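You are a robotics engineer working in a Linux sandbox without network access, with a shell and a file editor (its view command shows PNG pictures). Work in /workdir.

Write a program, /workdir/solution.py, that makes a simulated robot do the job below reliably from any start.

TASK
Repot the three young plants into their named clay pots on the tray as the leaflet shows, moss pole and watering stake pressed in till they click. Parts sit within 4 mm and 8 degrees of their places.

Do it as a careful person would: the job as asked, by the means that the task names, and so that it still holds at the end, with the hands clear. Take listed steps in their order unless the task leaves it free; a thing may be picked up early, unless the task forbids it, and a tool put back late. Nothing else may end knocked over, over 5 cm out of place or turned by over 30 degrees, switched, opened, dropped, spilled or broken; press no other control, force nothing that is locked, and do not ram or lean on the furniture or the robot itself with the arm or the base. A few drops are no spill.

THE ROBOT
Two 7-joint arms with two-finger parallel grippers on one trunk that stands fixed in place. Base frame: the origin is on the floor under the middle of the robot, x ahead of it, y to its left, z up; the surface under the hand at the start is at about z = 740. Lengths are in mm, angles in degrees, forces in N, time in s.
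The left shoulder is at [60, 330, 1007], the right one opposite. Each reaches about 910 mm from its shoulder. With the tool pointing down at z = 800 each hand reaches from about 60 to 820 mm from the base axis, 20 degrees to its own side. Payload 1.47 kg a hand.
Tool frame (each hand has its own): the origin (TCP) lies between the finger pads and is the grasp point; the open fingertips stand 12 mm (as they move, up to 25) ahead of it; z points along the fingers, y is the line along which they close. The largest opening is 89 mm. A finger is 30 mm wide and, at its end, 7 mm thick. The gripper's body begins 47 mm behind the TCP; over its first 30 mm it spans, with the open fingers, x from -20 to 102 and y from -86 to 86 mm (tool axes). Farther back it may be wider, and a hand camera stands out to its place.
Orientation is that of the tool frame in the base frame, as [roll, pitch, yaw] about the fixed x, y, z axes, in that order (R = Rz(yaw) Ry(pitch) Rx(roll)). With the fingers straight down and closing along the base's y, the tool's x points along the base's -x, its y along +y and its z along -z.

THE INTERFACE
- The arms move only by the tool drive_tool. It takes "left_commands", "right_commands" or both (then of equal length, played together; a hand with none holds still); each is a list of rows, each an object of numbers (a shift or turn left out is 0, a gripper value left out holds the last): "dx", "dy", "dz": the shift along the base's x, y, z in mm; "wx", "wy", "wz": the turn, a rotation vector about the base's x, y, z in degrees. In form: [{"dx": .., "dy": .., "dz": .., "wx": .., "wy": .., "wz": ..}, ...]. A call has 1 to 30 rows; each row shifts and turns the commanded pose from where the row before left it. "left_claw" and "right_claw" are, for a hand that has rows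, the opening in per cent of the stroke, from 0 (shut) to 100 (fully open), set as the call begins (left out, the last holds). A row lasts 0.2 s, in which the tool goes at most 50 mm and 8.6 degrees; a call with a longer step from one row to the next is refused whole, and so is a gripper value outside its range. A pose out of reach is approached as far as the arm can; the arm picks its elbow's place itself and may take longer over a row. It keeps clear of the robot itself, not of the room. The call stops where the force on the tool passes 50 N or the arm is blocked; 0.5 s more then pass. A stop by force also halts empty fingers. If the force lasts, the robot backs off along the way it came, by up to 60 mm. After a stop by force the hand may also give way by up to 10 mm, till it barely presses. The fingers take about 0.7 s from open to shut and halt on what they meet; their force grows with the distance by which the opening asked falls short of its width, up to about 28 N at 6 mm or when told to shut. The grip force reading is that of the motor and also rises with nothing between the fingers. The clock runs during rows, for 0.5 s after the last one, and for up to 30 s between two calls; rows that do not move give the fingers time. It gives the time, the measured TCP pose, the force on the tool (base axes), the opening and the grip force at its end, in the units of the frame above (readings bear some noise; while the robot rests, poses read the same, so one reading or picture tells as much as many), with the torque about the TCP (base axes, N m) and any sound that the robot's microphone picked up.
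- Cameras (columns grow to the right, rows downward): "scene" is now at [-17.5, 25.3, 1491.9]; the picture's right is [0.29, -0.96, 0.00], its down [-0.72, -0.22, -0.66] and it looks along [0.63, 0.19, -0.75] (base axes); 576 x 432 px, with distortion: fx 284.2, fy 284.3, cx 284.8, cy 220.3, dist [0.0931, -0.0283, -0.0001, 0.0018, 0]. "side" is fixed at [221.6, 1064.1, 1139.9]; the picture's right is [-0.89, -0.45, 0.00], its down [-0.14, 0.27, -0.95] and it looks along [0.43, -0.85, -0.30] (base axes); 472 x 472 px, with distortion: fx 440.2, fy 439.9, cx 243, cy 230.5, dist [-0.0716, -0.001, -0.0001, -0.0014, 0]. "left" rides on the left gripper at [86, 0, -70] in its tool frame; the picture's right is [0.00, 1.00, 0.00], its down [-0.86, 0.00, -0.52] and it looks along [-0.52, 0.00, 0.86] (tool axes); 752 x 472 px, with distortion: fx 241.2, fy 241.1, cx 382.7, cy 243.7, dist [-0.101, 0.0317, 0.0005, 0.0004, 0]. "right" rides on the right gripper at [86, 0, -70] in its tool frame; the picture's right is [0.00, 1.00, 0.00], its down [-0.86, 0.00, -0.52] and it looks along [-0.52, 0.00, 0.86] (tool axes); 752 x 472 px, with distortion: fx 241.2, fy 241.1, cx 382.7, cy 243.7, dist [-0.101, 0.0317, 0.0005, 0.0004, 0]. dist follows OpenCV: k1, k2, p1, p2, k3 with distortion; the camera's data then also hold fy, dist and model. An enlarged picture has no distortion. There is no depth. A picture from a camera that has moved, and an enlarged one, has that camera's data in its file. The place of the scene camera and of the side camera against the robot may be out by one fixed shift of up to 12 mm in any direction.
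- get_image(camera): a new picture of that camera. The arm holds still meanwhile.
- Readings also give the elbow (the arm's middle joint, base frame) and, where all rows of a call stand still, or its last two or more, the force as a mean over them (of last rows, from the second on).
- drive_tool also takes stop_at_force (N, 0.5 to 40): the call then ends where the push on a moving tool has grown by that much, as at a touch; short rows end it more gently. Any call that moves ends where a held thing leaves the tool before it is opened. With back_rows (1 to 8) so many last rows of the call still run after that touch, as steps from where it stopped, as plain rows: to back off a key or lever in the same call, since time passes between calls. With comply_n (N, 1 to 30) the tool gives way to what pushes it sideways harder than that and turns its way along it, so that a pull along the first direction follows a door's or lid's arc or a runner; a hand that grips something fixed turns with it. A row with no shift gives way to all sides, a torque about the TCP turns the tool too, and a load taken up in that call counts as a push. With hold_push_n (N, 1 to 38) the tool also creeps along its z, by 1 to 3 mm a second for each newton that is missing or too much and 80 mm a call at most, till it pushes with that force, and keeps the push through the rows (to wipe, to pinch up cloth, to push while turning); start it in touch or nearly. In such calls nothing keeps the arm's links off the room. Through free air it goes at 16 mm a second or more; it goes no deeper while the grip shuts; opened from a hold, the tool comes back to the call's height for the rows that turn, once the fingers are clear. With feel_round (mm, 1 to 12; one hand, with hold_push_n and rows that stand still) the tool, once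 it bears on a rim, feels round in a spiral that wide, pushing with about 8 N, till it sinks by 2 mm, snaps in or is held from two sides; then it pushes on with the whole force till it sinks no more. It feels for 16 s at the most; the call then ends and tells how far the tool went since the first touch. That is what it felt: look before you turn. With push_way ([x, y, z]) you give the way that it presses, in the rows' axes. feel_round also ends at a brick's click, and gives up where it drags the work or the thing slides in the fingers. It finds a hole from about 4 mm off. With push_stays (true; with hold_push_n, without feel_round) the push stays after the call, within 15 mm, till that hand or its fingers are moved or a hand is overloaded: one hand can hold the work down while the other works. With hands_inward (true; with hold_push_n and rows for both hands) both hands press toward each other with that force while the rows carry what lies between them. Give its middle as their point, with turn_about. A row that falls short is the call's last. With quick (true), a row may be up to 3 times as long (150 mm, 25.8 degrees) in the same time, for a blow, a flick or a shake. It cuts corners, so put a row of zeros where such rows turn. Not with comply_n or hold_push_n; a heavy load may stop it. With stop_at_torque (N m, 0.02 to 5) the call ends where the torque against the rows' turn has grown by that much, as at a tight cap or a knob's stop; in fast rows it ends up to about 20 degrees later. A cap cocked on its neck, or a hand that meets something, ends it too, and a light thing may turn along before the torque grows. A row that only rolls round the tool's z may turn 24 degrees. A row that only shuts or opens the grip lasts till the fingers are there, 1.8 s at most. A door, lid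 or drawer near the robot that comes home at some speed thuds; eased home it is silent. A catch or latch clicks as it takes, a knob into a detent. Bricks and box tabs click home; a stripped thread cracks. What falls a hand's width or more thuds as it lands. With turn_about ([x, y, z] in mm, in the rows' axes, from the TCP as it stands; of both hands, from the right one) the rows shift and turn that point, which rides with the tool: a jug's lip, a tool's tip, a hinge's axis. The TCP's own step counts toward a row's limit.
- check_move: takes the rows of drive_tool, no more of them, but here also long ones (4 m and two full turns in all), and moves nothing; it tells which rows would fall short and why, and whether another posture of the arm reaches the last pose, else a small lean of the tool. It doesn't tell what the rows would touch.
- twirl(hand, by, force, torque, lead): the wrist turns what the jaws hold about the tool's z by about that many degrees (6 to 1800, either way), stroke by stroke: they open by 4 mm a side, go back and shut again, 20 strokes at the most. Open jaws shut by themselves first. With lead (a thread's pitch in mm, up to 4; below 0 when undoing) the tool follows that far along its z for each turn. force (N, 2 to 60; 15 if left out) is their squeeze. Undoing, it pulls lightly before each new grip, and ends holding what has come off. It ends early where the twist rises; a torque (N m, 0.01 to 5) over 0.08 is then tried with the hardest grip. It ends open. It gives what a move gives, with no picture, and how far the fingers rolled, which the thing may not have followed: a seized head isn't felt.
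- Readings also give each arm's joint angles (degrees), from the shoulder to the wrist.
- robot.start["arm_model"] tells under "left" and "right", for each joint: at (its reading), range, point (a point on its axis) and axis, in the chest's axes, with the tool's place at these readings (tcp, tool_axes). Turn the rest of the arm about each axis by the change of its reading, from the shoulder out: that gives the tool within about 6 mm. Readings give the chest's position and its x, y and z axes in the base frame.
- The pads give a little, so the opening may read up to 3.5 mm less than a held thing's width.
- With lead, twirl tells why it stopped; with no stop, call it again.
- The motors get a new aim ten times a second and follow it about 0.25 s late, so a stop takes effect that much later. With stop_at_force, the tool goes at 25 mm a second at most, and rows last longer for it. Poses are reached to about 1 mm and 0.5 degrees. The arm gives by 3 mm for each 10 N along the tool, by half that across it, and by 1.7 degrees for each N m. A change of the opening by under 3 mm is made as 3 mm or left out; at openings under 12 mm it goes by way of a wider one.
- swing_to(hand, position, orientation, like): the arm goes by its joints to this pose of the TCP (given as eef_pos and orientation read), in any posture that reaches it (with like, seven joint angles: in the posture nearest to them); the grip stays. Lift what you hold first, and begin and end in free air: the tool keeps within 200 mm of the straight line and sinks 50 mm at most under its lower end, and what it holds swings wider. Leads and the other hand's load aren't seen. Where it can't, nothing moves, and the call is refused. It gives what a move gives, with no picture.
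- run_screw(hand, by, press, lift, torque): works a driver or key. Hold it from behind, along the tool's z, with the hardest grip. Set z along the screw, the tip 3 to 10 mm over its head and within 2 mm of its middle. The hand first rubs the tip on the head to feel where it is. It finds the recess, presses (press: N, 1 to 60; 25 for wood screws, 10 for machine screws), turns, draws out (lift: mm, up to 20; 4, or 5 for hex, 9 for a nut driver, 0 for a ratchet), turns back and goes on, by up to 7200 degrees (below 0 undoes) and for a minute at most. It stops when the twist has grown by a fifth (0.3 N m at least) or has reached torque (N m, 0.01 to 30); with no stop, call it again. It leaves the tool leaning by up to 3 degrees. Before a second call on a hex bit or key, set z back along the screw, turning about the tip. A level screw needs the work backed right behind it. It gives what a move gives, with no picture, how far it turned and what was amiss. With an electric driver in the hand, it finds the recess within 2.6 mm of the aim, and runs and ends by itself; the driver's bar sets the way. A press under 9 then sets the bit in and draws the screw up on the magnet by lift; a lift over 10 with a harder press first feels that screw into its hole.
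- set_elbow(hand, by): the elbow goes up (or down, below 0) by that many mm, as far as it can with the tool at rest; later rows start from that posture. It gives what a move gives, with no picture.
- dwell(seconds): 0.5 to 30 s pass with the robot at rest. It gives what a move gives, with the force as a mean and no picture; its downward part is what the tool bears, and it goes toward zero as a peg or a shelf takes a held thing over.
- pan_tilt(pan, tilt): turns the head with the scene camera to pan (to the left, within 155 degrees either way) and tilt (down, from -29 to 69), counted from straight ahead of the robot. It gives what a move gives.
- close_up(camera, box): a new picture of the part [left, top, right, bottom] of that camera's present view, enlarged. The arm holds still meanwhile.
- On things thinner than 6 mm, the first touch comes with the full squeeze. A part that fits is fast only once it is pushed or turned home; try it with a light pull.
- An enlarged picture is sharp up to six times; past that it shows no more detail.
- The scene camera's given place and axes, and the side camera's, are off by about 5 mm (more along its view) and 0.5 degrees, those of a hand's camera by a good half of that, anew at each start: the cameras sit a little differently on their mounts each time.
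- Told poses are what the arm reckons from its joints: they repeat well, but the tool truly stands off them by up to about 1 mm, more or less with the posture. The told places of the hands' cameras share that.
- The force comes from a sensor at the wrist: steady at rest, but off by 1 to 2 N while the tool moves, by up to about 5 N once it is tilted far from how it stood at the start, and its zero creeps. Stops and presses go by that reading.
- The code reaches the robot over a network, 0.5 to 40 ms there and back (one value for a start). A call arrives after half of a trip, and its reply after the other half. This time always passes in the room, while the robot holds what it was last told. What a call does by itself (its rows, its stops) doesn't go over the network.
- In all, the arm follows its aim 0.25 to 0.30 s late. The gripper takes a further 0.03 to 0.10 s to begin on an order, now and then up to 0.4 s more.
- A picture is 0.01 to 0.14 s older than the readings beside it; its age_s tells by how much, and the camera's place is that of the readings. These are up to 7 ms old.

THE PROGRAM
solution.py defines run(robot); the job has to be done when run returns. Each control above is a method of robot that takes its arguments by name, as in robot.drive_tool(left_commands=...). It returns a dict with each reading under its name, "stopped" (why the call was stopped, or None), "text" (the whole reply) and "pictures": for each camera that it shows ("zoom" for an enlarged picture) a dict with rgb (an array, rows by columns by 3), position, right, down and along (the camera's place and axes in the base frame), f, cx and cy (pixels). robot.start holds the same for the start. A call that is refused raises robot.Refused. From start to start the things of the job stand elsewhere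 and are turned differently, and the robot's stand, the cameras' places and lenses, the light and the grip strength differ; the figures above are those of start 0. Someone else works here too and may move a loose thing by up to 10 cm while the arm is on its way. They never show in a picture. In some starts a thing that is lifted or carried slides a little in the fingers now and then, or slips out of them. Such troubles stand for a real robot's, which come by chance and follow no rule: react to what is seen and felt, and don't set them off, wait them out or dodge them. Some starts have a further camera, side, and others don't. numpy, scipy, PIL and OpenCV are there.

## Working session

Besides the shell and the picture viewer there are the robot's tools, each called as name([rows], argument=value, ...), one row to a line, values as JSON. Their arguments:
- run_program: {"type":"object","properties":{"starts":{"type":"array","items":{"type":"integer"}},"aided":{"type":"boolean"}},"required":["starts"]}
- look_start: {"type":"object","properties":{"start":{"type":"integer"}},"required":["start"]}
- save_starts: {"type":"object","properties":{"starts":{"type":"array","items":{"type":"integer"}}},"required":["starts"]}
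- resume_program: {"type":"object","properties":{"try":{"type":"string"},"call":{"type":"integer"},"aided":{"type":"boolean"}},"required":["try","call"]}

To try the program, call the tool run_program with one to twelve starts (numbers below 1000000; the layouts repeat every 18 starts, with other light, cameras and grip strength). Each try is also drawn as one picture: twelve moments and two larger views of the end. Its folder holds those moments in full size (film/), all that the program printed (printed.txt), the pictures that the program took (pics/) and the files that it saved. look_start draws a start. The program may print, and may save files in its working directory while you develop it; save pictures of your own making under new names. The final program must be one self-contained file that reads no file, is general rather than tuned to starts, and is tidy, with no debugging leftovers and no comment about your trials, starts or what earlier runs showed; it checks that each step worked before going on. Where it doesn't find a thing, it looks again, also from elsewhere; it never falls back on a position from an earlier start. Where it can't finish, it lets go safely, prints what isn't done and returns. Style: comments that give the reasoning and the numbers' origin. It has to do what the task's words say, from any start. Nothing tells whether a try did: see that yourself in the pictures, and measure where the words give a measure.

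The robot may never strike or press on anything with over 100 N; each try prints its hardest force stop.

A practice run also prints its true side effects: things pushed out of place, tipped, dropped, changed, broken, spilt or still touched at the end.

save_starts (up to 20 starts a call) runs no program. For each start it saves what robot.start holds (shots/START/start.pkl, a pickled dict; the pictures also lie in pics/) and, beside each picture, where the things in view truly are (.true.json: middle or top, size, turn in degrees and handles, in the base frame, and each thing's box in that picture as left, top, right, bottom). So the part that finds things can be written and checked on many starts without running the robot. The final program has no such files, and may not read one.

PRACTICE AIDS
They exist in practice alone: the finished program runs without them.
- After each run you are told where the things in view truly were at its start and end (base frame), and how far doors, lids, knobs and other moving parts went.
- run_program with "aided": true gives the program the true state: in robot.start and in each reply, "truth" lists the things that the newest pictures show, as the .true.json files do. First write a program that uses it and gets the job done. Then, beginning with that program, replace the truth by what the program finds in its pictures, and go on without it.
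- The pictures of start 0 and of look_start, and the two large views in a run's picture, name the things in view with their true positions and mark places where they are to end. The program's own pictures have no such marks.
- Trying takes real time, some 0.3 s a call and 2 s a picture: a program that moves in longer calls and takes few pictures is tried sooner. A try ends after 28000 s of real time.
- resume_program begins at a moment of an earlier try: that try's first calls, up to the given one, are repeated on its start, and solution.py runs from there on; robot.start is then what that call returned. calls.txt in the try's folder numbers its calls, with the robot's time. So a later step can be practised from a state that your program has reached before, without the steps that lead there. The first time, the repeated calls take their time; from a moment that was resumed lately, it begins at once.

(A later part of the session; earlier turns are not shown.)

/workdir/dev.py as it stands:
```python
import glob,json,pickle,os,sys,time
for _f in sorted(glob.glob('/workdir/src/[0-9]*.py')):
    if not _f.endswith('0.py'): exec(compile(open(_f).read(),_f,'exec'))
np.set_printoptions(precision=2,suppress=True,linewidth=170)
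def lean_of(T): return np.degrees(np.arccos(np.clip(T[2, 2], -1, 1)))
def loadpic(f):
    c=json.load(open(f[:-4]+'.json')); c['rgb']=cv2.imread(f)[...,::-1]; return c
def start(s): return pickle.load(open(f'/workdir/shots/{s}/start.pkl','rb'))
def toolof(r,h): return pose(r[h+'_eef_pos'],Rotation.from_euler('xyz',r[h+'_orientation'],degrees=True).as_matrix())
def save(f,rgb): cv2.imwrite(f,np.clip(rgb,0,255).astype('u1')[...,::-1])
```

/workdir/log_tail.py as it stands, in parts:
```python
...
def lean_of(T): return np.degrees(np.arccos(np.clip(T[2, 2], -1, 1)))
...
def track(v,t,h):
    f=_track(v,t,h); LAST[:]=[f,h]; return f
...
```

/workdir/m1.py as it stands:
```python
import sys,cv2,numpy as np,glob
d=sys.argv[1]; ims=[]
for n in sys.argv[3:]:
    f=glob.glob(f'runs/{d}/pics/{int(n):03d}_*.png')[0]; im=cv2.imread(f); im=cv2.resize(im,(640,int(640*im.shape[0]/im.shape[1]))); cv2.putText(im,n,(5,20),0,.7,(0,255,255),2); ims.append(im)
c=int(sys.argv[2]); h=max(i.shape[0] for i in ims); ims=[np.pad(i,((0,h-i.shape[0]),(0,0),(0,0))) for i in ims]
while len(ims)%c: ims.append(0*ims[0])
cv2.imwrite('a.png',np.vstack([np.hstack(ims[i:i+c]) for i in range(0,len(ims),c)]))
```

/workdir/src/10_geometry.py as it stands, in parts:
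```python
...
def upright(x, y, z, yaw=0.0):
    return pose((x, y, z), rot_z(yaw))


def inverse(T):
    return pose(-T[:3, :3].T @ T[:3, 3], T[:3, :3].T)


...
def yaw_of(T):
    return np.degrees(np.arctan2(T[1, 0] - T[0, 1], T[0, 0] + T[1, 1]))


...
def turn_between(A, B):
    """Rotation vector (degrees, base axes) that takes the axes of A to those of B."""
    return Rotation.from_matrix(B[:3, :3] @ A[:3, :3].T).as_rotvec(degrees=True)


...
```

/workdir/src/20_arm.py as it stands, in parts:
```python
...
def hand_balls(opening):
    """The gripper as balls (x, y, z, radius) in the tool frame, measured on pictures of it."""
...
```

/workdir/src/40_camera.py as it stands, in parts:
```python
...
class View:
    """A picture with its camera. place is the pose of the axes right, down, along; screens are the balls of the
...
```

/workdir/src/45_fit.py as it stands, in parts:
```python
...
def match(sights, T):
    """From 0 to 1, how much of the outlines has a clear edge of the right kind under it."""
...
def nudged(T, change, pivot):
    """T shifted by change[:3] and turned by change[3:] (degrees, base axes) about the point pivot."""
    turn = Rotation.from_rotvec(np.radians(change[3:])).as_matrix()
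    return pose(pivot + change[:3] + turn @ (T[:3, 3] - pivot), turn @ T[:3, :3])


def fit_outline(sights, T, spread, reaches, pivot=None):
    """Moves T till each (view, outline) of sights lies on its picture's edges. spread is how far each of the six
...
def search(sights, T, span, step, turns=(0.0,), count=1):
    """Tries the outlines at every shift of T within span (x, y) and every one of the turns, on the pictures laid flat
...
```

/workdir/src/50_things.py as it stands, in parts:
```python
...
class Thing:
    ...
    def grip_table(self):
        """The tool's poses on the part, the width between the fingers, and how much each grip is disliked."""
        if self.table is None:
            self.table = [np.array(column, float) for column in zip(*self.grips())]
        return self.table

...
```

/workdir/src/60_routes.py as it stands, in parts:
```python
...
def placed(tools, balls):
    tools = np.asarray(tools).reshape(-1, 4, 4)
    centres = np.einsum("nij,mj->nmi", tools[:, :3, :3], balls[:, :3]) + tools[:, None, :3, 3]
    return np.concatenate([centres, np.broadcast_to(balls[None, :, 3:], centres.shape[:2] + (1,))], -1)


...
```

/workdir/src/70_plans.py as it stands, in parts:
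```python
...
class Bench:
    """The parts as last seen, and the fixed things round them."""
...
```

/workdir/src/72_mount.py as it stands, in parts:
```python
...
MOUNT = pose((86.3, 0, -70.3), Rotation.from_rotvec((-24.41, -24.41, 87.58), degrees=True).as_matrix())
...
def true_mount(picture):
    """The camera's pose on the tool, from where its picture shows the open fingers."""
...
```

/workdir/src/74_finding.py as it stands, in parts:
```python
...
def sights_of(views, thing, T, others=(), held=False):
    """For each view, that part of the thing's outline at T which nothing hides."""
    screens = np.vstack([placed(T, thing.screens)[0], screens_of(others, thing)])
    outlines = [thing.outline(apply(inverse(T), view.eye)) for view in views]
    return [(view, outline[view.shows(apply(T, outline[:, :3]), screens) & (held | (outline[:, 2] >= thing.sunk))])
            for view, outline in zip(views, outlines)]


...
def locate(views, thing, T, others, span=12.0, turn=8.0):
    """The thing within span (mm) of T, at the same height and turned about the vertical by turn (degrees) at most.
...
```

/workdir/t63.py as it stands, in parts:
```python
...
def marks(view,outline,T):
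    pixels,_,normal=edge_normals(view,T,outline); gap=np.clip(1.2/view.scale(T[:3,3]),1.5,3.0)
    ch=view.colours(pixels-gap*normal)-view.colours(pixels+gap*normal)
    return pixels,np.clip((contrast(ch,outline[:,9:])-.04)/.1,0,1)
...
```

View /workdir/a.png

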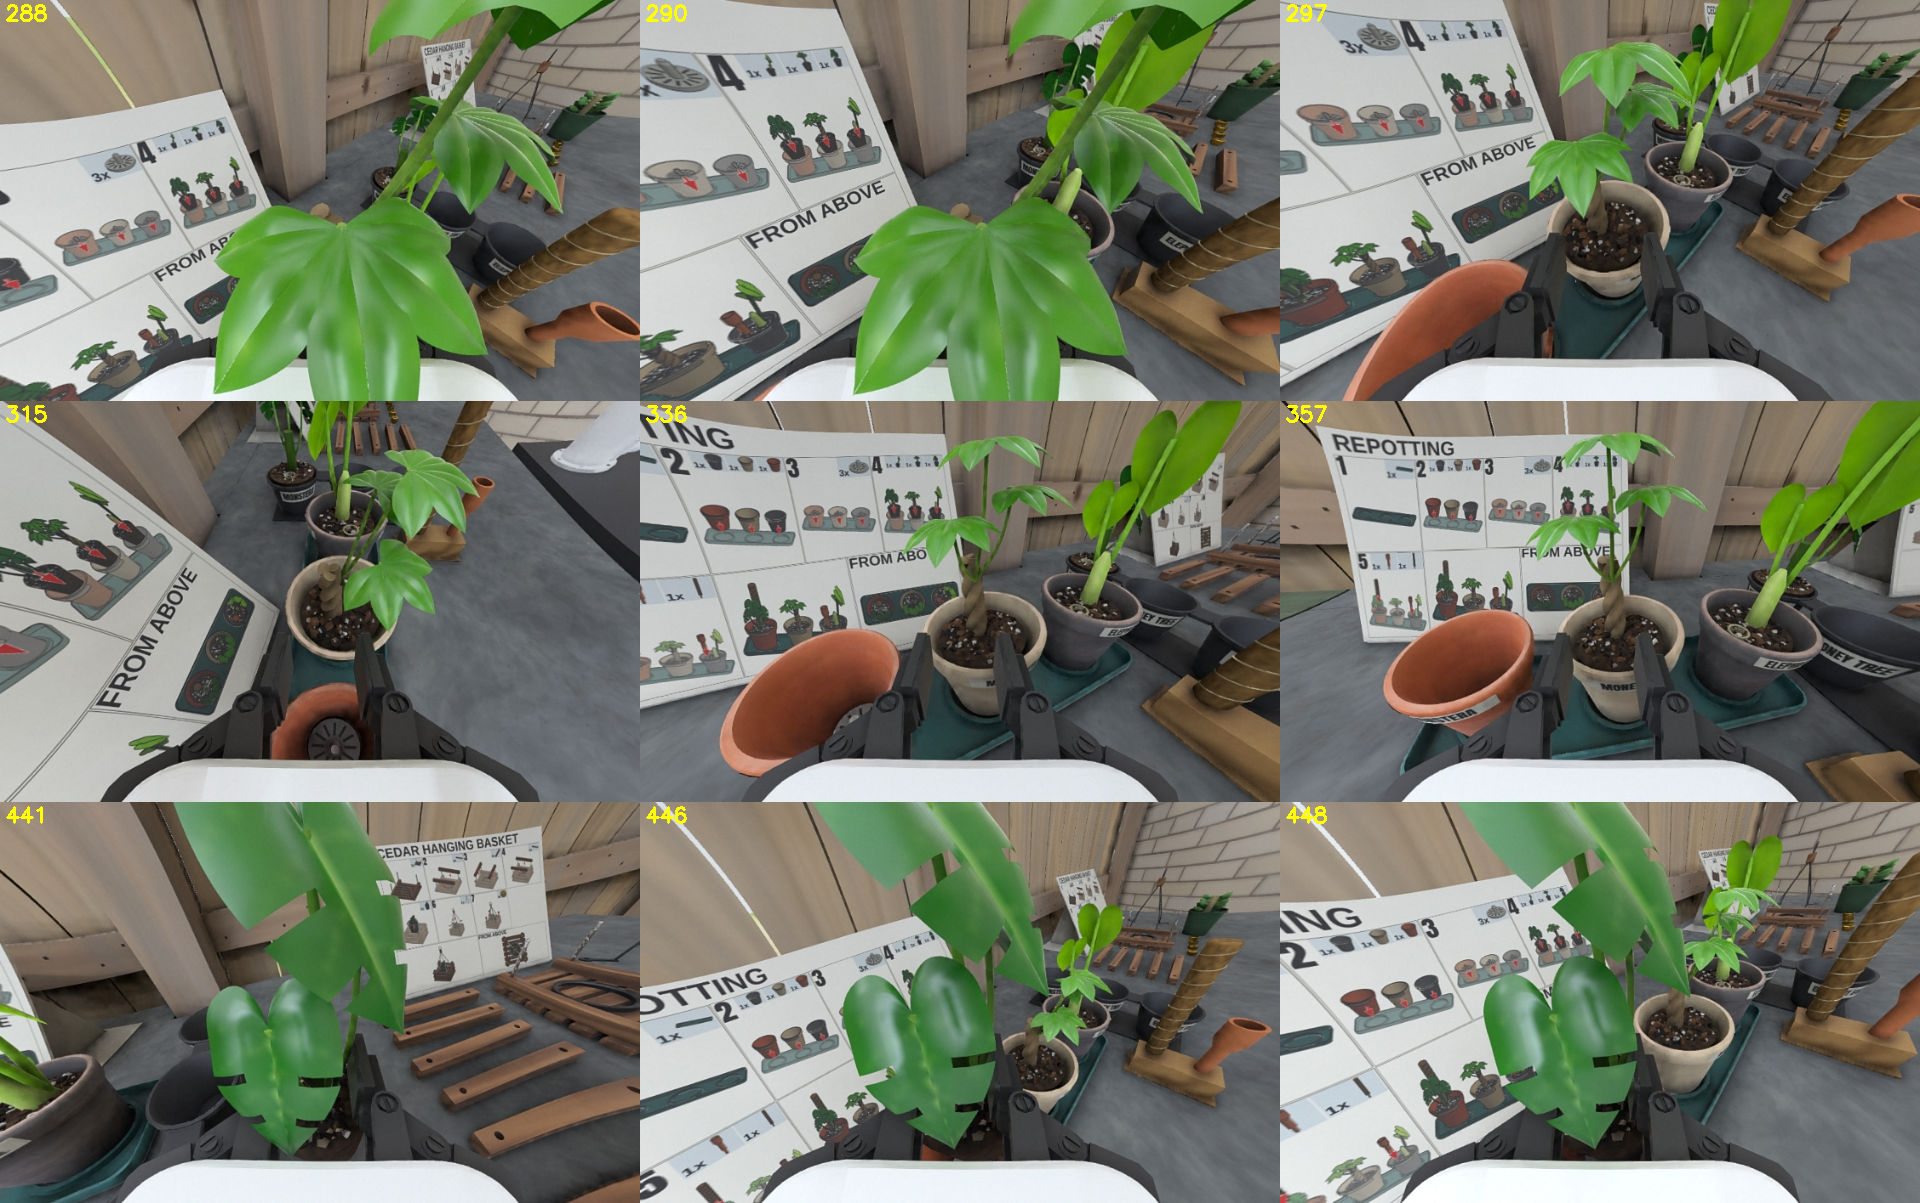

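```bash
cd /workdir && cat src/40_camera.py src/72_mount.py src/45_fit.py; cat t63.py | head -30; cat runs/044_start82/pics/297_left.json | head -c 700
```

```text
# ---------------------------------------------------------------- pictures

class View:
    """A picture with its camera. place is the pose of the axes right, down, along; screens are the balls of the
    gripper, of which the camera's own housing doesn't count.
    Colours are kept as logarithms: their differences don't depend on exposure or colour cast."""

    def __init__(self, picture, place=None, screens=np.zeros((0, 4))):
        axes = np.array([picture["right"], picture["down"], picture["along"]], float).T
        self.place = pose(picture["position"], Rotation.from_matrix(axes).as_matrix()) if place is None else place
        self.screens = screens[np.linalg.norm(screens[:, :3] - self.eye, axis=1) > 45]
        self.focal = np.array([picture["f"], picture.get("fy", picture["f"])], float)
        self.centre = np.array([picture["cx"], picture["cy"]], float)
        self.dist = np.array(picture.get("dist", np.zeros(5)), float)
        self.tone = np.log(cv2.GaussianBlur(np.asarray(picture["rgb"], np.float32), (0, 0), 0.7) + 25)

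    @property
    def eye(self):
        return self.place[:3, 3]

    def pixels(self, points):
        """Pixels of points in the base frame; those behind or far beside the lens come out off the picture."""
        local = (np.asarray(points, float) - self.eye) @ self.place[:3, :3]
        depth = np.maximum(local[..., 2], 1e-3)
        x, y = local[..., 0] / depth, local[..., 1] / depth
        r2 = x * x + y * y
        k1, k2, p1, p2, k3 = self.dist
        wide = r2 > (5.0 if k2 >= 0 else 2.5)
        r2 = np.where(wide, 0, r2)
        gain = 1 + r2 * (k1 + r2 * (k2 + r2 * k3))
        bent = np.stack([x * gain + 2 * p1 * x * y + p2 * (r2 + 2 * x * x),
                         y * gain + p1 * (r2 + 2 * y * y) + 2 * p2 * x * y], -1)
        return np.where(wide[..., None], -1e4, bent * self.focal + self.centre)

    def inside(self, pixels, margin=2.0):
        return np.all((pixels >= margin) & (pixels <= np.array(self.tone.shape[1::-1]) - 1 - margin), axis=-1)

    def colours(self, pixels):
        flat = np.asarray(pixels, np.float32).reshape(-1, 2)
        padded = np.resize(flat, (len(flat) // 1000 + 1, 1000, 2))
        out = cv2.remap(self.tone, padded, None, cv2.INTER_LINEAR, borderMode=cv2.BORDER_REPLICATE)
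        return out.reshape(-1, 3)[:len(flat)].reshape(np.shape(pixels)[:-1] + (3,))

    def scale(self, point):
        """Millimetres to a pixel at that point."""
        return norm(point - self.eye) / self.focal[0]

    def shows(self, points, balls=np.zeros((0, 4))):
        """Which points are in the picture, with neither the gripper nor any of the balls well in front of them."""
        balls = np.vstack([self.screens, balls])
        ranges, centres = np.linalg.norm(points - self.eye, axis=1)[:, None], balls[:, :3] - self.eye
        along = (points - self.eye) / ranges @ centres.T
        crossed = (np.sum(centres ** 2, 1) - along ** 2 < balls[:, 3] ** 2) & (along > 0) & (along < ranges - 12)
        return self.inside(self.pixels(points)) & ~crossed.any(1)


# ---------------------------------------------------------------- the hand cameras' mounts

# The mount as given; the true one is a few millimetres off it, anew at each start.
MOUNT = pose((86.3, 0, -70.3), Rotation.from_rotvec((-24.41, -24.41, 87.58), degrees=True).as_matrix())


def finger_outline():
    """Edges of the fully open fingers (dark on whatever lies behind) in the tool frame, measured on pictures."""
    edges = np.vstack([line_edge(a, b, across, -LIGHT, count) for a, b, across, count in (
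        ((-8.9, 44.4, 10.05), (11.1, 44.4, 10.05), (0, -1, 1), 12), ((-13.6, 44.4, 4.1), (-13.6, 44.4, -23.9), (-1, -1, 0), 16),
        ((16.3, 51.4, 5.1), (16.3, 51.4, -1.9), (1, 1, 0), 6), ((15.7, 52.95, -7.9), (15.7, 52.9, -25.9), (1, 1, 0), 12),
        ((14.9, 47.5, 10.6), (14.9, 50, 10.6), (0, 0, 1), 5), ((7.1, 71.1, -39.9), (7.1, 79.8, -48.9), (0, 1, 1), 12))])
    return np.vstack([edges, edges * np.r_[[1, -1, 1] * 3, 1, 1, 1]])


def true_mount(picture):
    """The camera's pose on the tool, from where its picture shows the open fingers."""
    edges, view = finger_outline(), View(picture, MOUNT)
    ticks = np.arange(-8, 8.1, 0.8)
    shifts = np.stack(np.meshgrid(ticks, ticks, ticks), -1).reshape(-1, 3)
    pixels, normal = view.pixels(edges[:, :3] + shifts[:, None]), edge_normals(view, np.eye(4), edges)[2]
    score = np.clip((view.colours(pixels + 2 * normal) - view.colours(pixels - 2 * normal)) @ LIGHT, -0.1, 0.3).sum(1)
    fingers, _ = fit_outline([(view, edges)], pose(shifts[score.argmax()]), (2, 2, 2, 0, 0, 0), (1.2, 1.0))
    return inverse(fingers) @ MOUNT


# ---------------------------------------------------------------- fitting known outlines to pictures
# An outline is an array of rows: a point, the direction of the edge, the outward direction across it, and the
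# kind of contrast: weights on (inside - outside) of the log red, green and blue; with ANY, every change counts.

LIGHT, WARM, GREEN, TEAL, ANY = np.array([(1 / 3, 1 / 3, 1 / 3), (1, 0, -1), (-0.5, 1, -0.5), (-1, 0.6, 0.4), (0, 0, 0)])
NO_EDGES = np.zeros((0, 12))


def circle_edge(radius, z, kind, count=48, centre=(0, 0)):
    outward = ring(1.0, 0.0, count)
    return np.c_[ring(radius, z, count, centre), np.cross(UP, outward), outward, np.tile(kind, (count, 1))]


def line_edge(start, end, across, kind, count=12):
    start, end = np.array(start, float), np.array(end, float)
    return np.c_[np.linspace(start, end, count), np.tile(np.r_[unit(end - start), across, kind], (count, 1))]


def box_edges(length, width, z, kind, corner=4.0, spacing=8.0):
    sides = [(np.array(d), a, b) for d, a, b in (((1, 0, 0), length, width), ((-1, 0, 0), length, width),
                                                 ((0, 1, 0), width, length), ((0, -1, 0), width, length))]
    return np.vstack([line_edge(*(d * a / 2 + way * (b / 2 - corner) * np.cross(UP, d) + z * UP for way in (1, -1)), d, kind,
                                int(b / spacing)) for d, a, b in sides])


def flank_edges(eye, foot, top, kind, count=12, centre=(0, 0)):
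    """The two sides of an upright cone, (radius, z) at its foot and top, as seen from eye."""
    (r0, z0), (r1, z1) = foot, top
    middle = np.array([*centre, 0.0])
    cosine = (r0 + (r1 - r0) * (eye[2] - z0) / (z1 - z0)) / max(norm((eye - middle)[:2]), 1e-6)
    if abs(cosine) > 0.9:
        return NO_EDGES
    sides = [heading(bearing(eye - middle) + way * np.degrees(np.arccos(cosine))) for way in (1, -1)]
    return np.vstack([line_edge(middle + r0 * d + z0 * UP, middle + r1 * d + z1 * UP, d, kind, count) for d in sides])


def facing(eye, edges, flare=0.0):
    """Which edges have their wall turned to the eye. The wall widens upward by flare (mm a mm)."""
    return np.sum((eye - edges[:, :3]) * (edges[:, 6:9] - flare * UP), 1) > 0


def contrast(change, kind):
    return np.where(np.any(kind, axis=-1), np.sum(change * kind, -1), np.linalg.norm(change, axis=-1) / np.sqrt(3))


def edge_normals(view, T, outline):
    """The outline's pixels, and there the edge's direction and its outward normal."""
    points = apply(T, outline[:, :3])
    pixels = view.pixels(points)
    tangent, across = (view.pixels(points + 0.3 * outline[:, k:k + 3] @ T[:3, :3].T) - pixels for k in (3, 6))
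    normal = unit(tangent)[:, ::-1] * (1, -1)
    return pixels, unit(tangent), normal * np.where(np.sum(normal * across, 1) < 0, -1, 1)[:, None]


def find_edges(view, T, outline, reach):
    """The nearest clear edge within reach pixels of each point of the outline: (pixel, normal, found)."""
    pixels, tangent, normal = edge_normals(view, T, outline)
    steps = np.arange(-reach - 2.0, reach + 2.1)
    along = pixels[:, None] + steps[None, :, None] * normal[:, None]
    colour = sum(view.colours(along + k * tangent[:, None]) for k in (-1.5, 0, 1.5)) / 3
    strength = contrast(colour[:, :-2] - colour[:, 2:], outline[:, None, 9:])
    before, here, after = strength[:, :-2], strength[:, 1:-1], strength[:, 2:]
    # 0.03 is about three times the grain; past 0.3 a stronger edge is no likelier to be the right one.
    peak = (here >= before) & (here > after) & (here > 0.03)
    merit = np.where(peak, np.sqrt(np.clip(here, 0, 0.3)) * np.exp(-(steps[2:-2] / reach) ** 2), 0)
    best = np.arange(len(merit)), merit.argmax(1)
    a, b, c = before[best], here[best], after[best]
    offset = steps[2:-2][best[1]] + np.clip(0.5 * (a - c) / np.minimum(a - 2 * b + c, -1e-9), -0.5, 0.5)
    return pixels + offset[:, None] * normal, normal, merit.max(1) > 0


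def match(sights, T):
    """From 0 to 1, how much of the outlines has a clear edge of the right kind under it."""
    marks = []
    for view, outline in sights:
        pixels, _, normal = edge_normals(view, T, outline)
        gap = np.clip(1.2 / view.scale(T[:3, 3]), 1.5, 3.0)
        change = view.colours(pixels - gap * normal) - view.colours(pixels + gap * normal)
        marks.append(np.clip((contrast(change, outline[:, 9:]) - 0.04) / 0.1, 0, 1))
    marks = np.concatenate(marks)
    return float(marks.sum() / max(len(marks), 1))


def nudged(T, change, pivot):
    """T shifted by change[:3] and turned by change[3:] (degrees, base axes) about the point pivot."""
    turn = Rotation.from_rotvec(np.radians(change[3:])).as_matrix()
    return pose(pivot + change[:3] + turn @ (T[:3, 3] - pivot), turn @ T[:3, :3])


def fit_outline(sights, T, spread, reaches, pivot=None):
    """Moves T till each (view, outline) of sights lies on its picture's edges. spread is how far each of the six
    freedoms may be off (mm, degrees about pivot); reaches are the search widths in mm, round by round.
    Gives the pose and the share of the outline that met an edge."""
    sights = [(view, outline) for view, outline in sights if len(outline)]
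    pivot = T[:3, 3] if pivot is None else pivot
    spread, change = np.maximum(np.array(spread, float), 1e-3), np.zeros(6)
    for reach in reaches:
        now, matches = nudged(T, change, pivot), []
        for view, outline in sights:
            size = view.scale(apply(now, outline[:, :3].mean(0)))
            target, normal, found = find_edges(view, now, outline, int(np.clip(np.ceil(reach / size), 2, 60)))
            matches.append((view, outline[found, :3], target[found], normal[found], size))
        if sum(len(match[1]) for match in matches) < 12:
            return T, 0.0

        def misses(trial):
            """In pixels, but no finer than the half millimetre to which the outlines are known."""
            at = nudged(T, trial, pivot)
            return np.concatenate([np.sum((view.pixels(apply(at, points)) - target) * normal, 1) * size / max(size, 0.5)
                                   for view, points, target, normal, size in matches])

        for softness in reach * np.array([1.2, 0.6, 0.3]):
            miss = misses(change)
            slope = np.stack([(misses(change + 0.02 * step) - miss) / 0.02 for step in np.eye(6)], 1)
            weight = 0.25 / (1 + (miss / max(softness, 1.2)) ** 2) ** 2
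            change = change - np.linalg.solve(slope.T @ (slope * weight[:, None]) + np.diag(spread ** -2.0),
                                              slope.T @ (weight * miss) + change / spread ** 2)
    T = nudged(T, change, pivot)
    return T, match(sights, T)


def search(sights, T, span, step, turns=(0.0,), count=1):
    """Tries the outlines at every shift of T within span (x, y) and every one of the turns, on the pictures laid flat
    at the edges' heights. Gives the count best poses: starts for a fit that are free of false edges nearby."""
    half, gap = np.ceil(np.asarray(span) * np.ones(2) / step).astype(int), max(0.9 * step, 1.5)
    scores = np.zeros((len(turns), *(2 * half + 1)), np.float32)
    axes = np.array([(rot_z(turn) @ T[:3, :3])[:2].T for turn in turns]) / step
    for view, outline in sights:
        heights = (outline[:, :3] @ T[2, :3] / step).round()
        levels, members = np.unique(np.c_[heights, outline[:, 9:]], axis=0, return_inverse=True)
        for k, (z, *kind) in enumerate(levels):
            edges = outline[members.ravel() == k]
            cells = np.round(np.stack([(edges[:, :3] + way * gap * edges[:, 6:9]) @ axes for way in (-1, 1)], 2)).astype(int)
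            low, high = cells.min((0, 1, 2)), cells.max((0, 1, 2))
            grid = np.stack(np.meshgrid(*map(np.arange, low - half, high + half + 1), [z], indexing="ij"), -1)[:, :, 0]
            plan = view.colours(view.pixels(step * grid + T[:3, 3])) @ np.float32(kind if any(kind) else LIGHT)
            for score, pairs in zip(scores, cells - low):
                for pair in pairs:
                    change = np.subtract(*(plan[i:i + score.shape[0], j:j + score.shape[1]] for i, j in pair))
                    score += np.clip(change if any(kind) else np.abs(change), -0.15, 0.25)
    best = scores.max(0)
    peaks = np.argwhere(best == ndimage.maximum_filter(best, int(30 / step) | 1))
    peaks = peaks[np.argsort(-best[tuple(peaks.T)])[:count]]
    yaws = np.array(turns)[scores.argmax(0)]
    return [pose(T[:3, 3] + step * np.r_[peak - half, 0], rot_z(yaws[tuple(peak)]) @ T[:3, :3]) for peak in peaks]
from dev import *
def load(run): return pickle.load(open(glob.glob(f'runs/{run}/data.pkl')[0],'rb'))
def setup(D,i):
    d=D['data'][i]; b=Bench()
    for t,T in zip(b.things,d['belief']): t.T=T
    h=d['cam']; mount=true_mount(D['start']['pictures'][h]); tool=toolof(d['state'],h); balls=hand_balls(round(d['state'][h+'_opening']))
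    return d,b,View(d['pic'],tool@mount,placed(tool,balls)[0]),tool
def marks(view,outline,T):
    pixels,_,normal=edge_normals(view,T,outline); gap=np.clip(1.2/view.scale(T[:3,3]),1.5,3.0)
    ch=view.colours(pixels-gap*normal)-view.colours(pixels+gap*normal)
    return pixels,np.clip((contrast(ch,outline[:,9:])-.04)/.1,0,1)
if __name__=='__main__':
    ims=[]
    for a in sys.argv[1:]:
        run,i=a.split(':'); D=load(run); d,b,view,tool=setup(D,int(i)); t=b.things[d['thing']]
        T=t.T; ld=d['load'][d['cam']=='right']
        if d['tag']=='lift': T=tool@ld[1]
        fix=locate([view],t,T,b.things,6,10); im=np.ascontiguousarray(d['pic']['rgb']).copy()
        print(a,'%.2f'%fix.match,fix.count,(fix.T-T)[:3,3].round(1),'plain %.2f'%match(sights_of([view],t,T,b.things),T))
        (v,o),=sights_of([view],t,T,b.things); px,m=marks(v,o,T)
        for p,k in zip(px,m): cv2.circle(im,tuple(int(x) for x in p),2,(0,255,255) if k>.5 else (255,0,0),-1)
        ims.append(im)
    while len(ims)%2: ims.append(ims[0]*0)
    save('a.png',np.vstack([np.hstack(ims[k:k+2]) for k in range(0,len(ims),2)]))
{"position": [642.7, 320.6, 984.8], "right": [-0.7054, -0.7088, 0.0042], "down": [-0.5128, 0.5063, -0.6933], "along": [0.4893, -0.4912, -0.7206], "f": 241.2, "cx": 382.7, "cy": 243.7, "fy": 241.1, "dist": [-0.101, 0.0317, 0.0005, 0.0004, 0], "model": "radial", "age_s": 0.041}
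```

```bash
cd /workdir && cat > t70.py <<'E'
from t63 import *
def raw(run,n):
    f=glob.glob(f'runs/{run}/pics/{n:03d}_*.png')[0]; h='left' if 'left' in f else 'right'
    p=loadpic(f); mount=true_mount(loadpic(f'runs/{run}/pics/000_{h}.png')); tool=View(p).place@inverse(MOUNT)
    return p,mount,tool
def wide(view,thing,hold):
    sights=sights_of([view],thing,hold,held=True); fixes=[]
    for tx in (-8,-4,0,4,8):
      for ty in (-12,-8,-4,0,4,8,12):
        for tz in (-12,-8,-4,0,4,8):
          T=nudged(hold,np.array([0,0,0,tx,ty,tz],float),np.zeros(3))
          T,m=fit_outline(sights,T,(5,1,5,3,3,3),(5.,3.,1.5),np.zeros(3)); fixes.append((m,T))
    T=max(fixes,key=lambda f:f[0])[1]
    for _ in range(2): T,m=fit_outline(sights_of([view],thing,T,held=True),T,(2,.5,2,1.5,1.5,1.5),(2.,1.2),np.zeros(3))
    return m,T
def desc(hold,T): return 'shift@tcp %s turn %s'%((T@inverse(hold))[:3,3].round(1),turn_between(hold,T).round(1))
if __name__=='__main__':
  b=Bench(); th=b.plants[0]; G,W,_=th.grip_table()
  for run,ns,k in (('044_start78',(375,379,382),4),('044_start82',(441,446,448),4)):
    hold=inverse(G[k]); h=hold
    for n in ns:
        p,mount,tool=raw(run,n); v=View(p,mount,hand_balls(W[k]))
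        f=track(v,th,h); m,T=wide(v,th,hold)
        print(run,n,'track %.2f/%d'%(f.match,f.count),desc(hold,f.T),'| wide %.2f'%m,desc(hold,T))
        if f.match>th.sure and n!=ns[0]: h=f.T
  th=b.plants[1]
  for n in (297,315,336,357):
    p,mount,tool=raw('044_start82',n); v=View(p,tool@mount,placed(tool,hand_balls(48))[0])
    f=locate([v],th,upright(720,230,757,-90),[],15,20); T,m=fit_outline(sights_of([v],th,f.T),f.T,(5,5,8,5,5,5),(6,4,2,1.5))
    print(n,'%.2f'%f.match,f.T[:3,3],yaw_of(f.T).round(),'free %.2f'%m,T[:3,3],yaw_of(T).round(),lean_of(T).round(1))
E
python3 t70.py; ls runs/044_start81/pics/*.png | sed 's/.*\///;s/.png//;s/_left//' | tr '\n' ' '
```

```text
044_start78 375 track 0.12/236 shift@tcp [-6.2 -0.2 -2.1] turn [-1.   0.9  0.1] | wide 0.10 shift@tcp [ 1.8 -0.9  1.4] turn [-10.9  -7.8  -2.9]
044_start78 379 track 0.12/236 shift@tcp [-1.1 -0.2 -0.1] turn [-1.8  0.6 -0.5] | wide 0.19 shift@tcp [-0.5  0.7  2. ] turn [ -5.5 -11.6  -7.8]
044_start78 382 track 0.11/236 shift@tcp [-1.  -0.3  0.7] turn [-0.2  1.5 -1.2] | wide 0.18 shift@tcp [-1.3  1.2  2.4] turn [ -3.3 -12.4  -9. ]
044_start82 441 track 0.10/239 shift@tcp [ 0.2  0.3 -1.9] turn [-1.8 -1.7  3.3] | wide 0.11 shift@tcp [ 2.5 -0.1  2. ] turn [ -7.4 -11.6  -5. ]
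044_start82 446 track 0.10/239 shift@tcp [0.4 1.  1. ] turn [-2.3 -0.9  3.3] | wide 0.13 shift@tcp [1.2 0.6 1.4] turn [ -9.8 -12.    4.3]
044_start82 448 track 0.10/239 shift@tcp [6.1 0.1 0.7] turn [-1.3  0.4  0.4] | wide 0.14 shift@tcp [ 1.7  0.8 -0.5] turn [-11.5 -12.9   3.9]
297 0.29 [732.55 244.43 757.  ] -88.0 free 0.35 [728.43 242.44 758.41] -87.0 1.8
315 0.50 [728.21 244.79 757.  ] -87.0 free 0.51 [726.37 246.57 758.52] -88.0 0.8
336 0.32 [737.47 240.81 757.  ] -88.0 free 0.38 [734.56 239.21 759.76] -87.0 1.1
357 0.26 [734.83 244.71 757.  ] -89.0 free 0.34 [735.83 245.85 760.02] -89.0 1.0
000 000_right 000_scene 000_side 008 011 016_right 020_scene 021_zoom 022_zoom 023_zoom 027 030 033 038 045 050 053 056 062 068 073 082 085 090_right 094_scene 095_zoom 096_zoom 097_zoom 101 103 107 113 122 127_scene 128_zoom 131 135 140 144 147 152 157 159 162 167 169 174 179 181 186 190 193 199 203 206 210 214 216 223 227 231 235 239 245 250 252 255 260 262 269 273 276 280 284 286 290 298_right 301_right 305_right 310_right 318_right 326 328 331 335 341 347 350 355 359 367 372 375 379_right 385 387 392 395 398 406 411 414 418_right 424 426 430 434 442 448 450 454 458 464 470 472 476 480 482 488 493 495 498 502 506 515 519 521 524 528 531 540 544 547 551_right 
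```

```bash
cd /workdir && cat > t71.py <<'E'
from t70 import *
b=Bench(); th=b.plants[0]; G,W,_=th.grip_table()
for run,ns,k in (('044_start78',(375,379,382),5),('044_start82',(441,446,448),5),('044_start81',(331,335,341,347,350,355,359),5)):
    hold=inverse(G[k]); h=hold
    for n in ns:
        p,mount,tool=raw(run,n); v=View(p,mount,hand_balls(W[k]))
        f=track(v,th,h); m,T=wide(v,th,hold)
        print(run,n,'track %.2f/%d'%(f.match,f.count),desc(hold,f.T),'| wide %.2f'%m,desc(hold,T))
        if f.match>th.sure and n!=ns[0]: h=f.T
th=b.plants[1]
for n in (297,315,336,357):
    p,mount,tool=raw('044_start82',n); v=View(p,tool@mount,placed(tool,hand_balls(48))[0]); R=[]
    for z in (745,757,765,775,785):
        f=locate([v],th,upright(728,240,z,-90),[],30,20); T,m=fit_outline(sights_of([v],th,f.T),f.T,(5,5,8,5,5,5),(6,4,2,1.5)); R.append((m,T))
    m,T=max(R,key=lambda r:r[0]); print(n,'free %.2f'%m,T[:3,3],yaw_of(T).round(),lean_of(T).round(1))
    f=locate([v],b.pots[1],upright(728,240,744),[],30); print('   pot %.2f'%f.match,f.T[:3,3])
E
python3 t71.py
```

```text
044_start78 375 track 0.69/91 shift@tcp [-5.6  0.2  0.9] turn [-1.7 -8.6  0.3] | wide 0.69 shift@tcp [-5.7  0.1  0.8] turn [-1.7 -8.7  0.3]
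044_start78 379 track 0.32/91 shift@tcp [-2.9  1.4  1.3] turn [-0.9 -5.9 -0.4] | wide 0.32 shift@tcp [-2.8  1.5  1.3] turn [-0.9 -5.8 -0.5]
044_start78 382 track 0.31/91 shift@tcp [-2.8  0.2  1.6] turn [ 0.6 -5.7  0.2] | wide 0.52 shift@tcp [-0.9  0.3  7.2] turn [-6.7  7.   4.4]
044_start82 441 track 0.74/81 shift@tcp [-5.6  0.6  0. ] turn [-0.6 -9.2 -1.6] | wide 0.73 shift@tcp [-5.7  0.6 -0.1] turn [-0.7 -9.3 -1.5]
044_start82 446 track 0.46/81 shift@tcp [3.4 0.5 7. ] turn [1.2 1.2 1.2] | wide 0.62 shift@tcp [0.3 2.6 2. ] turn [ 8.5 -9.8 -6.1]
044_start82 448 track 0.49/97 shift@tcp [3.5 0.6 7. ] turn [1.7 1.  1. ] | wide 0.63 shift@tcp [0.3 2.7 1.7] turn [ 8.6 -9.9 -5.8]
044_start81 331 track 0.20/89 shift@tcp [-3.7  0.2 -0.5] turn [ 2.2 -1.6  1.2] | wide 0.10 shift@tcp [ 0.9  0.5 -3.3] turn [-4.9 -1.2  7.5]
044_start81 335 track 0.14/89 shift@tcp [-0.6 -0.2  0.1] turn [ 0.5 -3.5  1.5] | wide 0.22 shift@tcp [-1.2 -0.1 -0.6] turn [-8.1 -4.5  8.8]
044_start81 341 track 0.00/89 shift@tcp [-0.  0.  0.] turn [0. 0. 0.] | wide 0.08 shift@tcp [-1.3 -0.1 -2. ] turn [  3.6 -11.2  -8.4]
044_start81 347 track 0.00/89 shift@tcp [-0. -0.  0.] turn [3. 0. 0.] | wide 0.12 shift@tcp [-0.5 -0.1  0.5] turn [  2.7 -11.7 -11.5]
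044_start81 350 track 0.61/89 shift@tcp [-5.5 -0.   2.9] turn [-2.1 -8.4  0.3] | wide 0.76 shift@tcp [-6.6 -0.6  2.5] turn [-1.7 -9.8  0.2]
044_start81 355 track 0.72/119 shift@tcp [-7.3 -0.7  0.8] turn [-2.5 -9.5  0. ] | wide 0.71 shift@tcp [-7.2 -0.7  0.8] turn [-2.6 -9.5  0. ]
044_start81 359 track 0.14/125 shift@tcp [-17.4   1.7   2.7] turn [-1.7 -9.7  0. ] | wide 0.14 shift@tcp [ 1.2 -0.4  3.3] turn [4.3 2.9 3. ]
297 free 0.34 [728.34 242.99 758.23] -87.0 1.7
   pot 0.61 [727.48 227.1  744.  ]
315 free 0.55 [724.67 246.48 762.  ] -89.0 2.2
   pot 0.65 [724.38 234.94 744.  ]
336 free 0.45 [729.89 240.6  762.88] -100.0 1.4
   pot 0.68 [729.62 227.46 744.  ]
357 free 0.46 [722.45 241.09 762.6 ] -92.0 3.1
   pot 0.61 [725.58 232.35 744.  ]
```

```bash
cd /workdir && cat > t71.py <<'E'
from t70 import *
b=Bench(); th=b.plants[1]; ims=[]
for n in (297,315,336,357):
    p,mount,tool=raw('044_start82',n); v=View(p,tool@mount,placed(tool,hand_balls(48))[0]); R=[]
    for z in (757,768):
      for tx in (-10,-5,0,5,10):
       for ty in (-8,0,8):
        T=nudged(upright(722,230,z,-90),np.array([0,0,0,tx,ty,0.]),np.array([722,230,z+40.]))
        T,m=fit_outline(sights_of([v],th,T),T,(5,5,8,5,5,5),(8,6,4,2,1.5)); R.append((m,T))
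    m,T=max(R,key=lambda r:r[0]); print(n,'free %.2f'%m,T[:3,3],yaw_of(T).round(),T[:3,2]*57.3)
    im=np.ascontiguousarray(p['rgb']).copy(); (_,o),=sights_of([v],th,T); px,mk=marks(v,o,T)
    im=cv2.resize(im,None,fx=3,fy=3)
    for q,k in zip(px,mk): cv2.circle(im,tuple(int(x*3+1) for x in q),2,(0,255,255) if k>.5 else (255,0,0),-1)
    ims.append(im[100:1200,850:1500][::1])
save('a.png',cv2.resize(np.hstack(ims),None,fx=.7,fy=.7,interpolation=cv2.INTER_AREA))
E
python3 t71.py
python3 - <<'E'
import glob,re,collections
S=collections.defaultdict(list)
for f in sorted(glob.glob('/workdir/runs/04*/log.txt')):
    key=None
    for l in open(f):
        if l.startswith('---'):
            m=re.match(r'--- (monstera|money tree|elephant ear) \w+ az (-?\d+) tilt (\d+)',l); key=m and (m[1],int(m[2]) if m[1]!='money tree' else 0,int(m[3])); 
            if key: S[key].append(0)
        elif key and 'load m' in l:
            m=re.search(r'TILT (\d+)',l)
            if m: S[key][-1]=max(S[key][-1],int(m[1]))
for k in sorted(S): print(k,len(S[k]),''.join(str(min(x,9)) for x in sorted(S[k])))
E
```

```text
297 free 0.46 [718.   229.63 763.15] -88.0 [ 3.5   6.66 56.8 ]
315 free 0.57 [721.7  230.58 759.38] -87.0 [ 2.29  5.21 57.02]
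336 free 0.59 [722.57 227.23 761.02] -88.0 [ 3.54  5.65 56.91]
357 free 0.59 [721.5  228.64 761.3 ] -88.0 [ 4.12  5.37 56.9 ]
('elephant ear', -81, 30) 24 000000000000000000000000
('elephant ear', -81, 59) 15 000000000000022
('elephant ear', -20, 72) 11 00000000035
('elephant ear', -1, 77) 2 00
('money tree', 0, 39) 2 00
('money tree', 0, 59) 25 0000000000000000000000000
('money tree', 0, 74) 48 000000000000000000000000000000000000000000000022
('money tree', 0, 85) 1 0
('monstera', -165, 70) 1 2
('monstera', -90, 45) 19 0000000000000000002
('monstera', -40, 60) 13 0000000000000
('monstera', 2, 84) 8 00000002
('monstera', 44, 75) 29 00000000000222222222223334446
('monstera', 44, 85) 44 00000000022222222222222333333333344444444556
```

View /workdir/a.png

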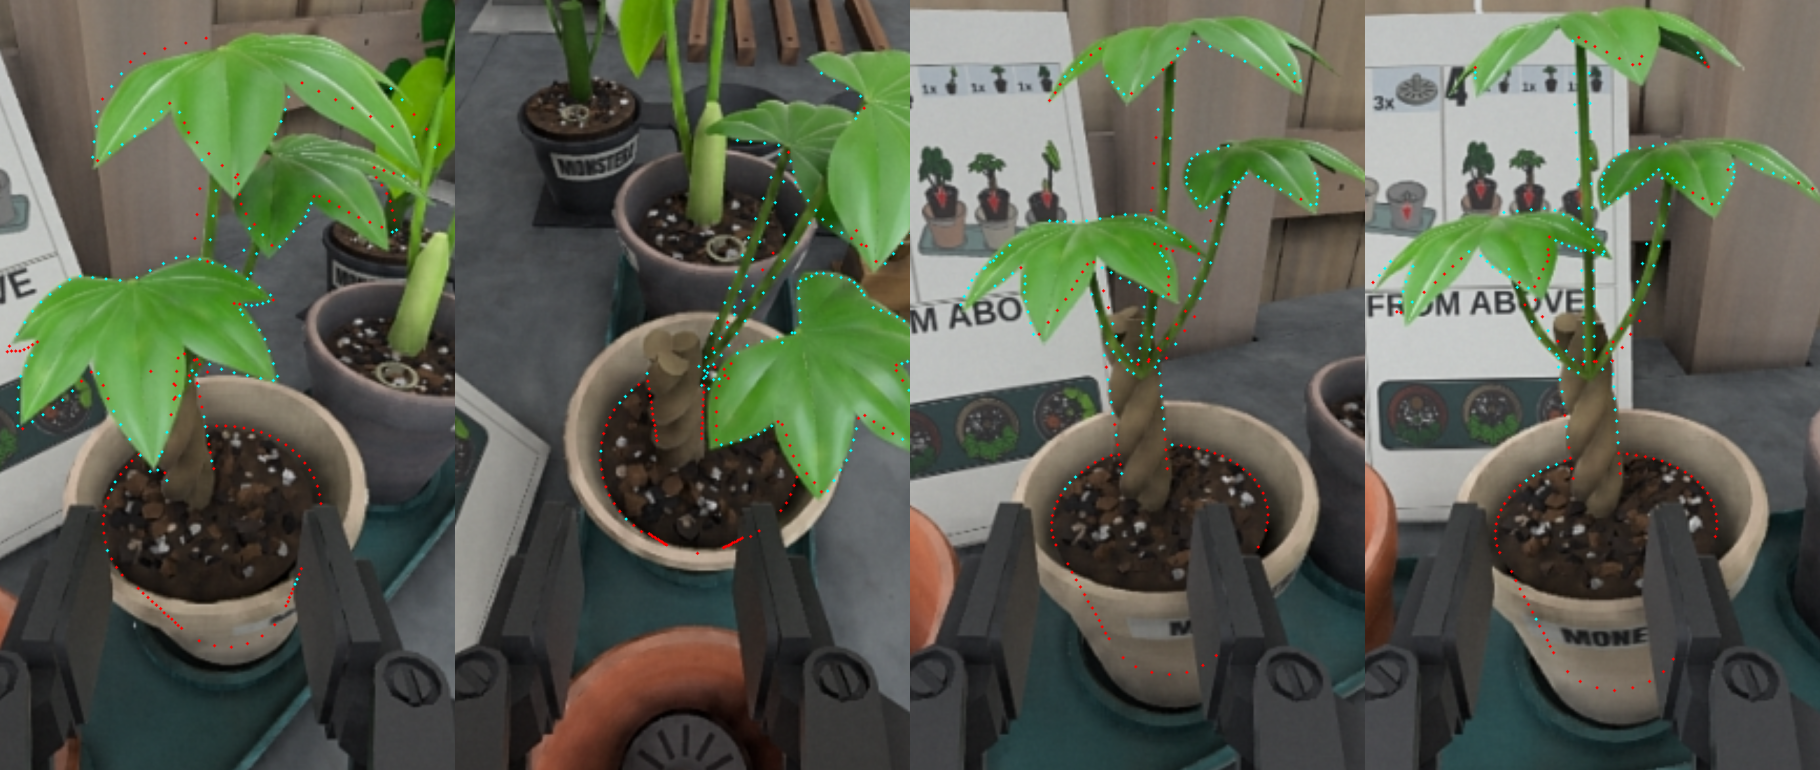

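```bash
cd /workdir && python3 m1.py 044_start82 3 31 40 46 51 70 71 86 95 126
```

```text
(no output)
```

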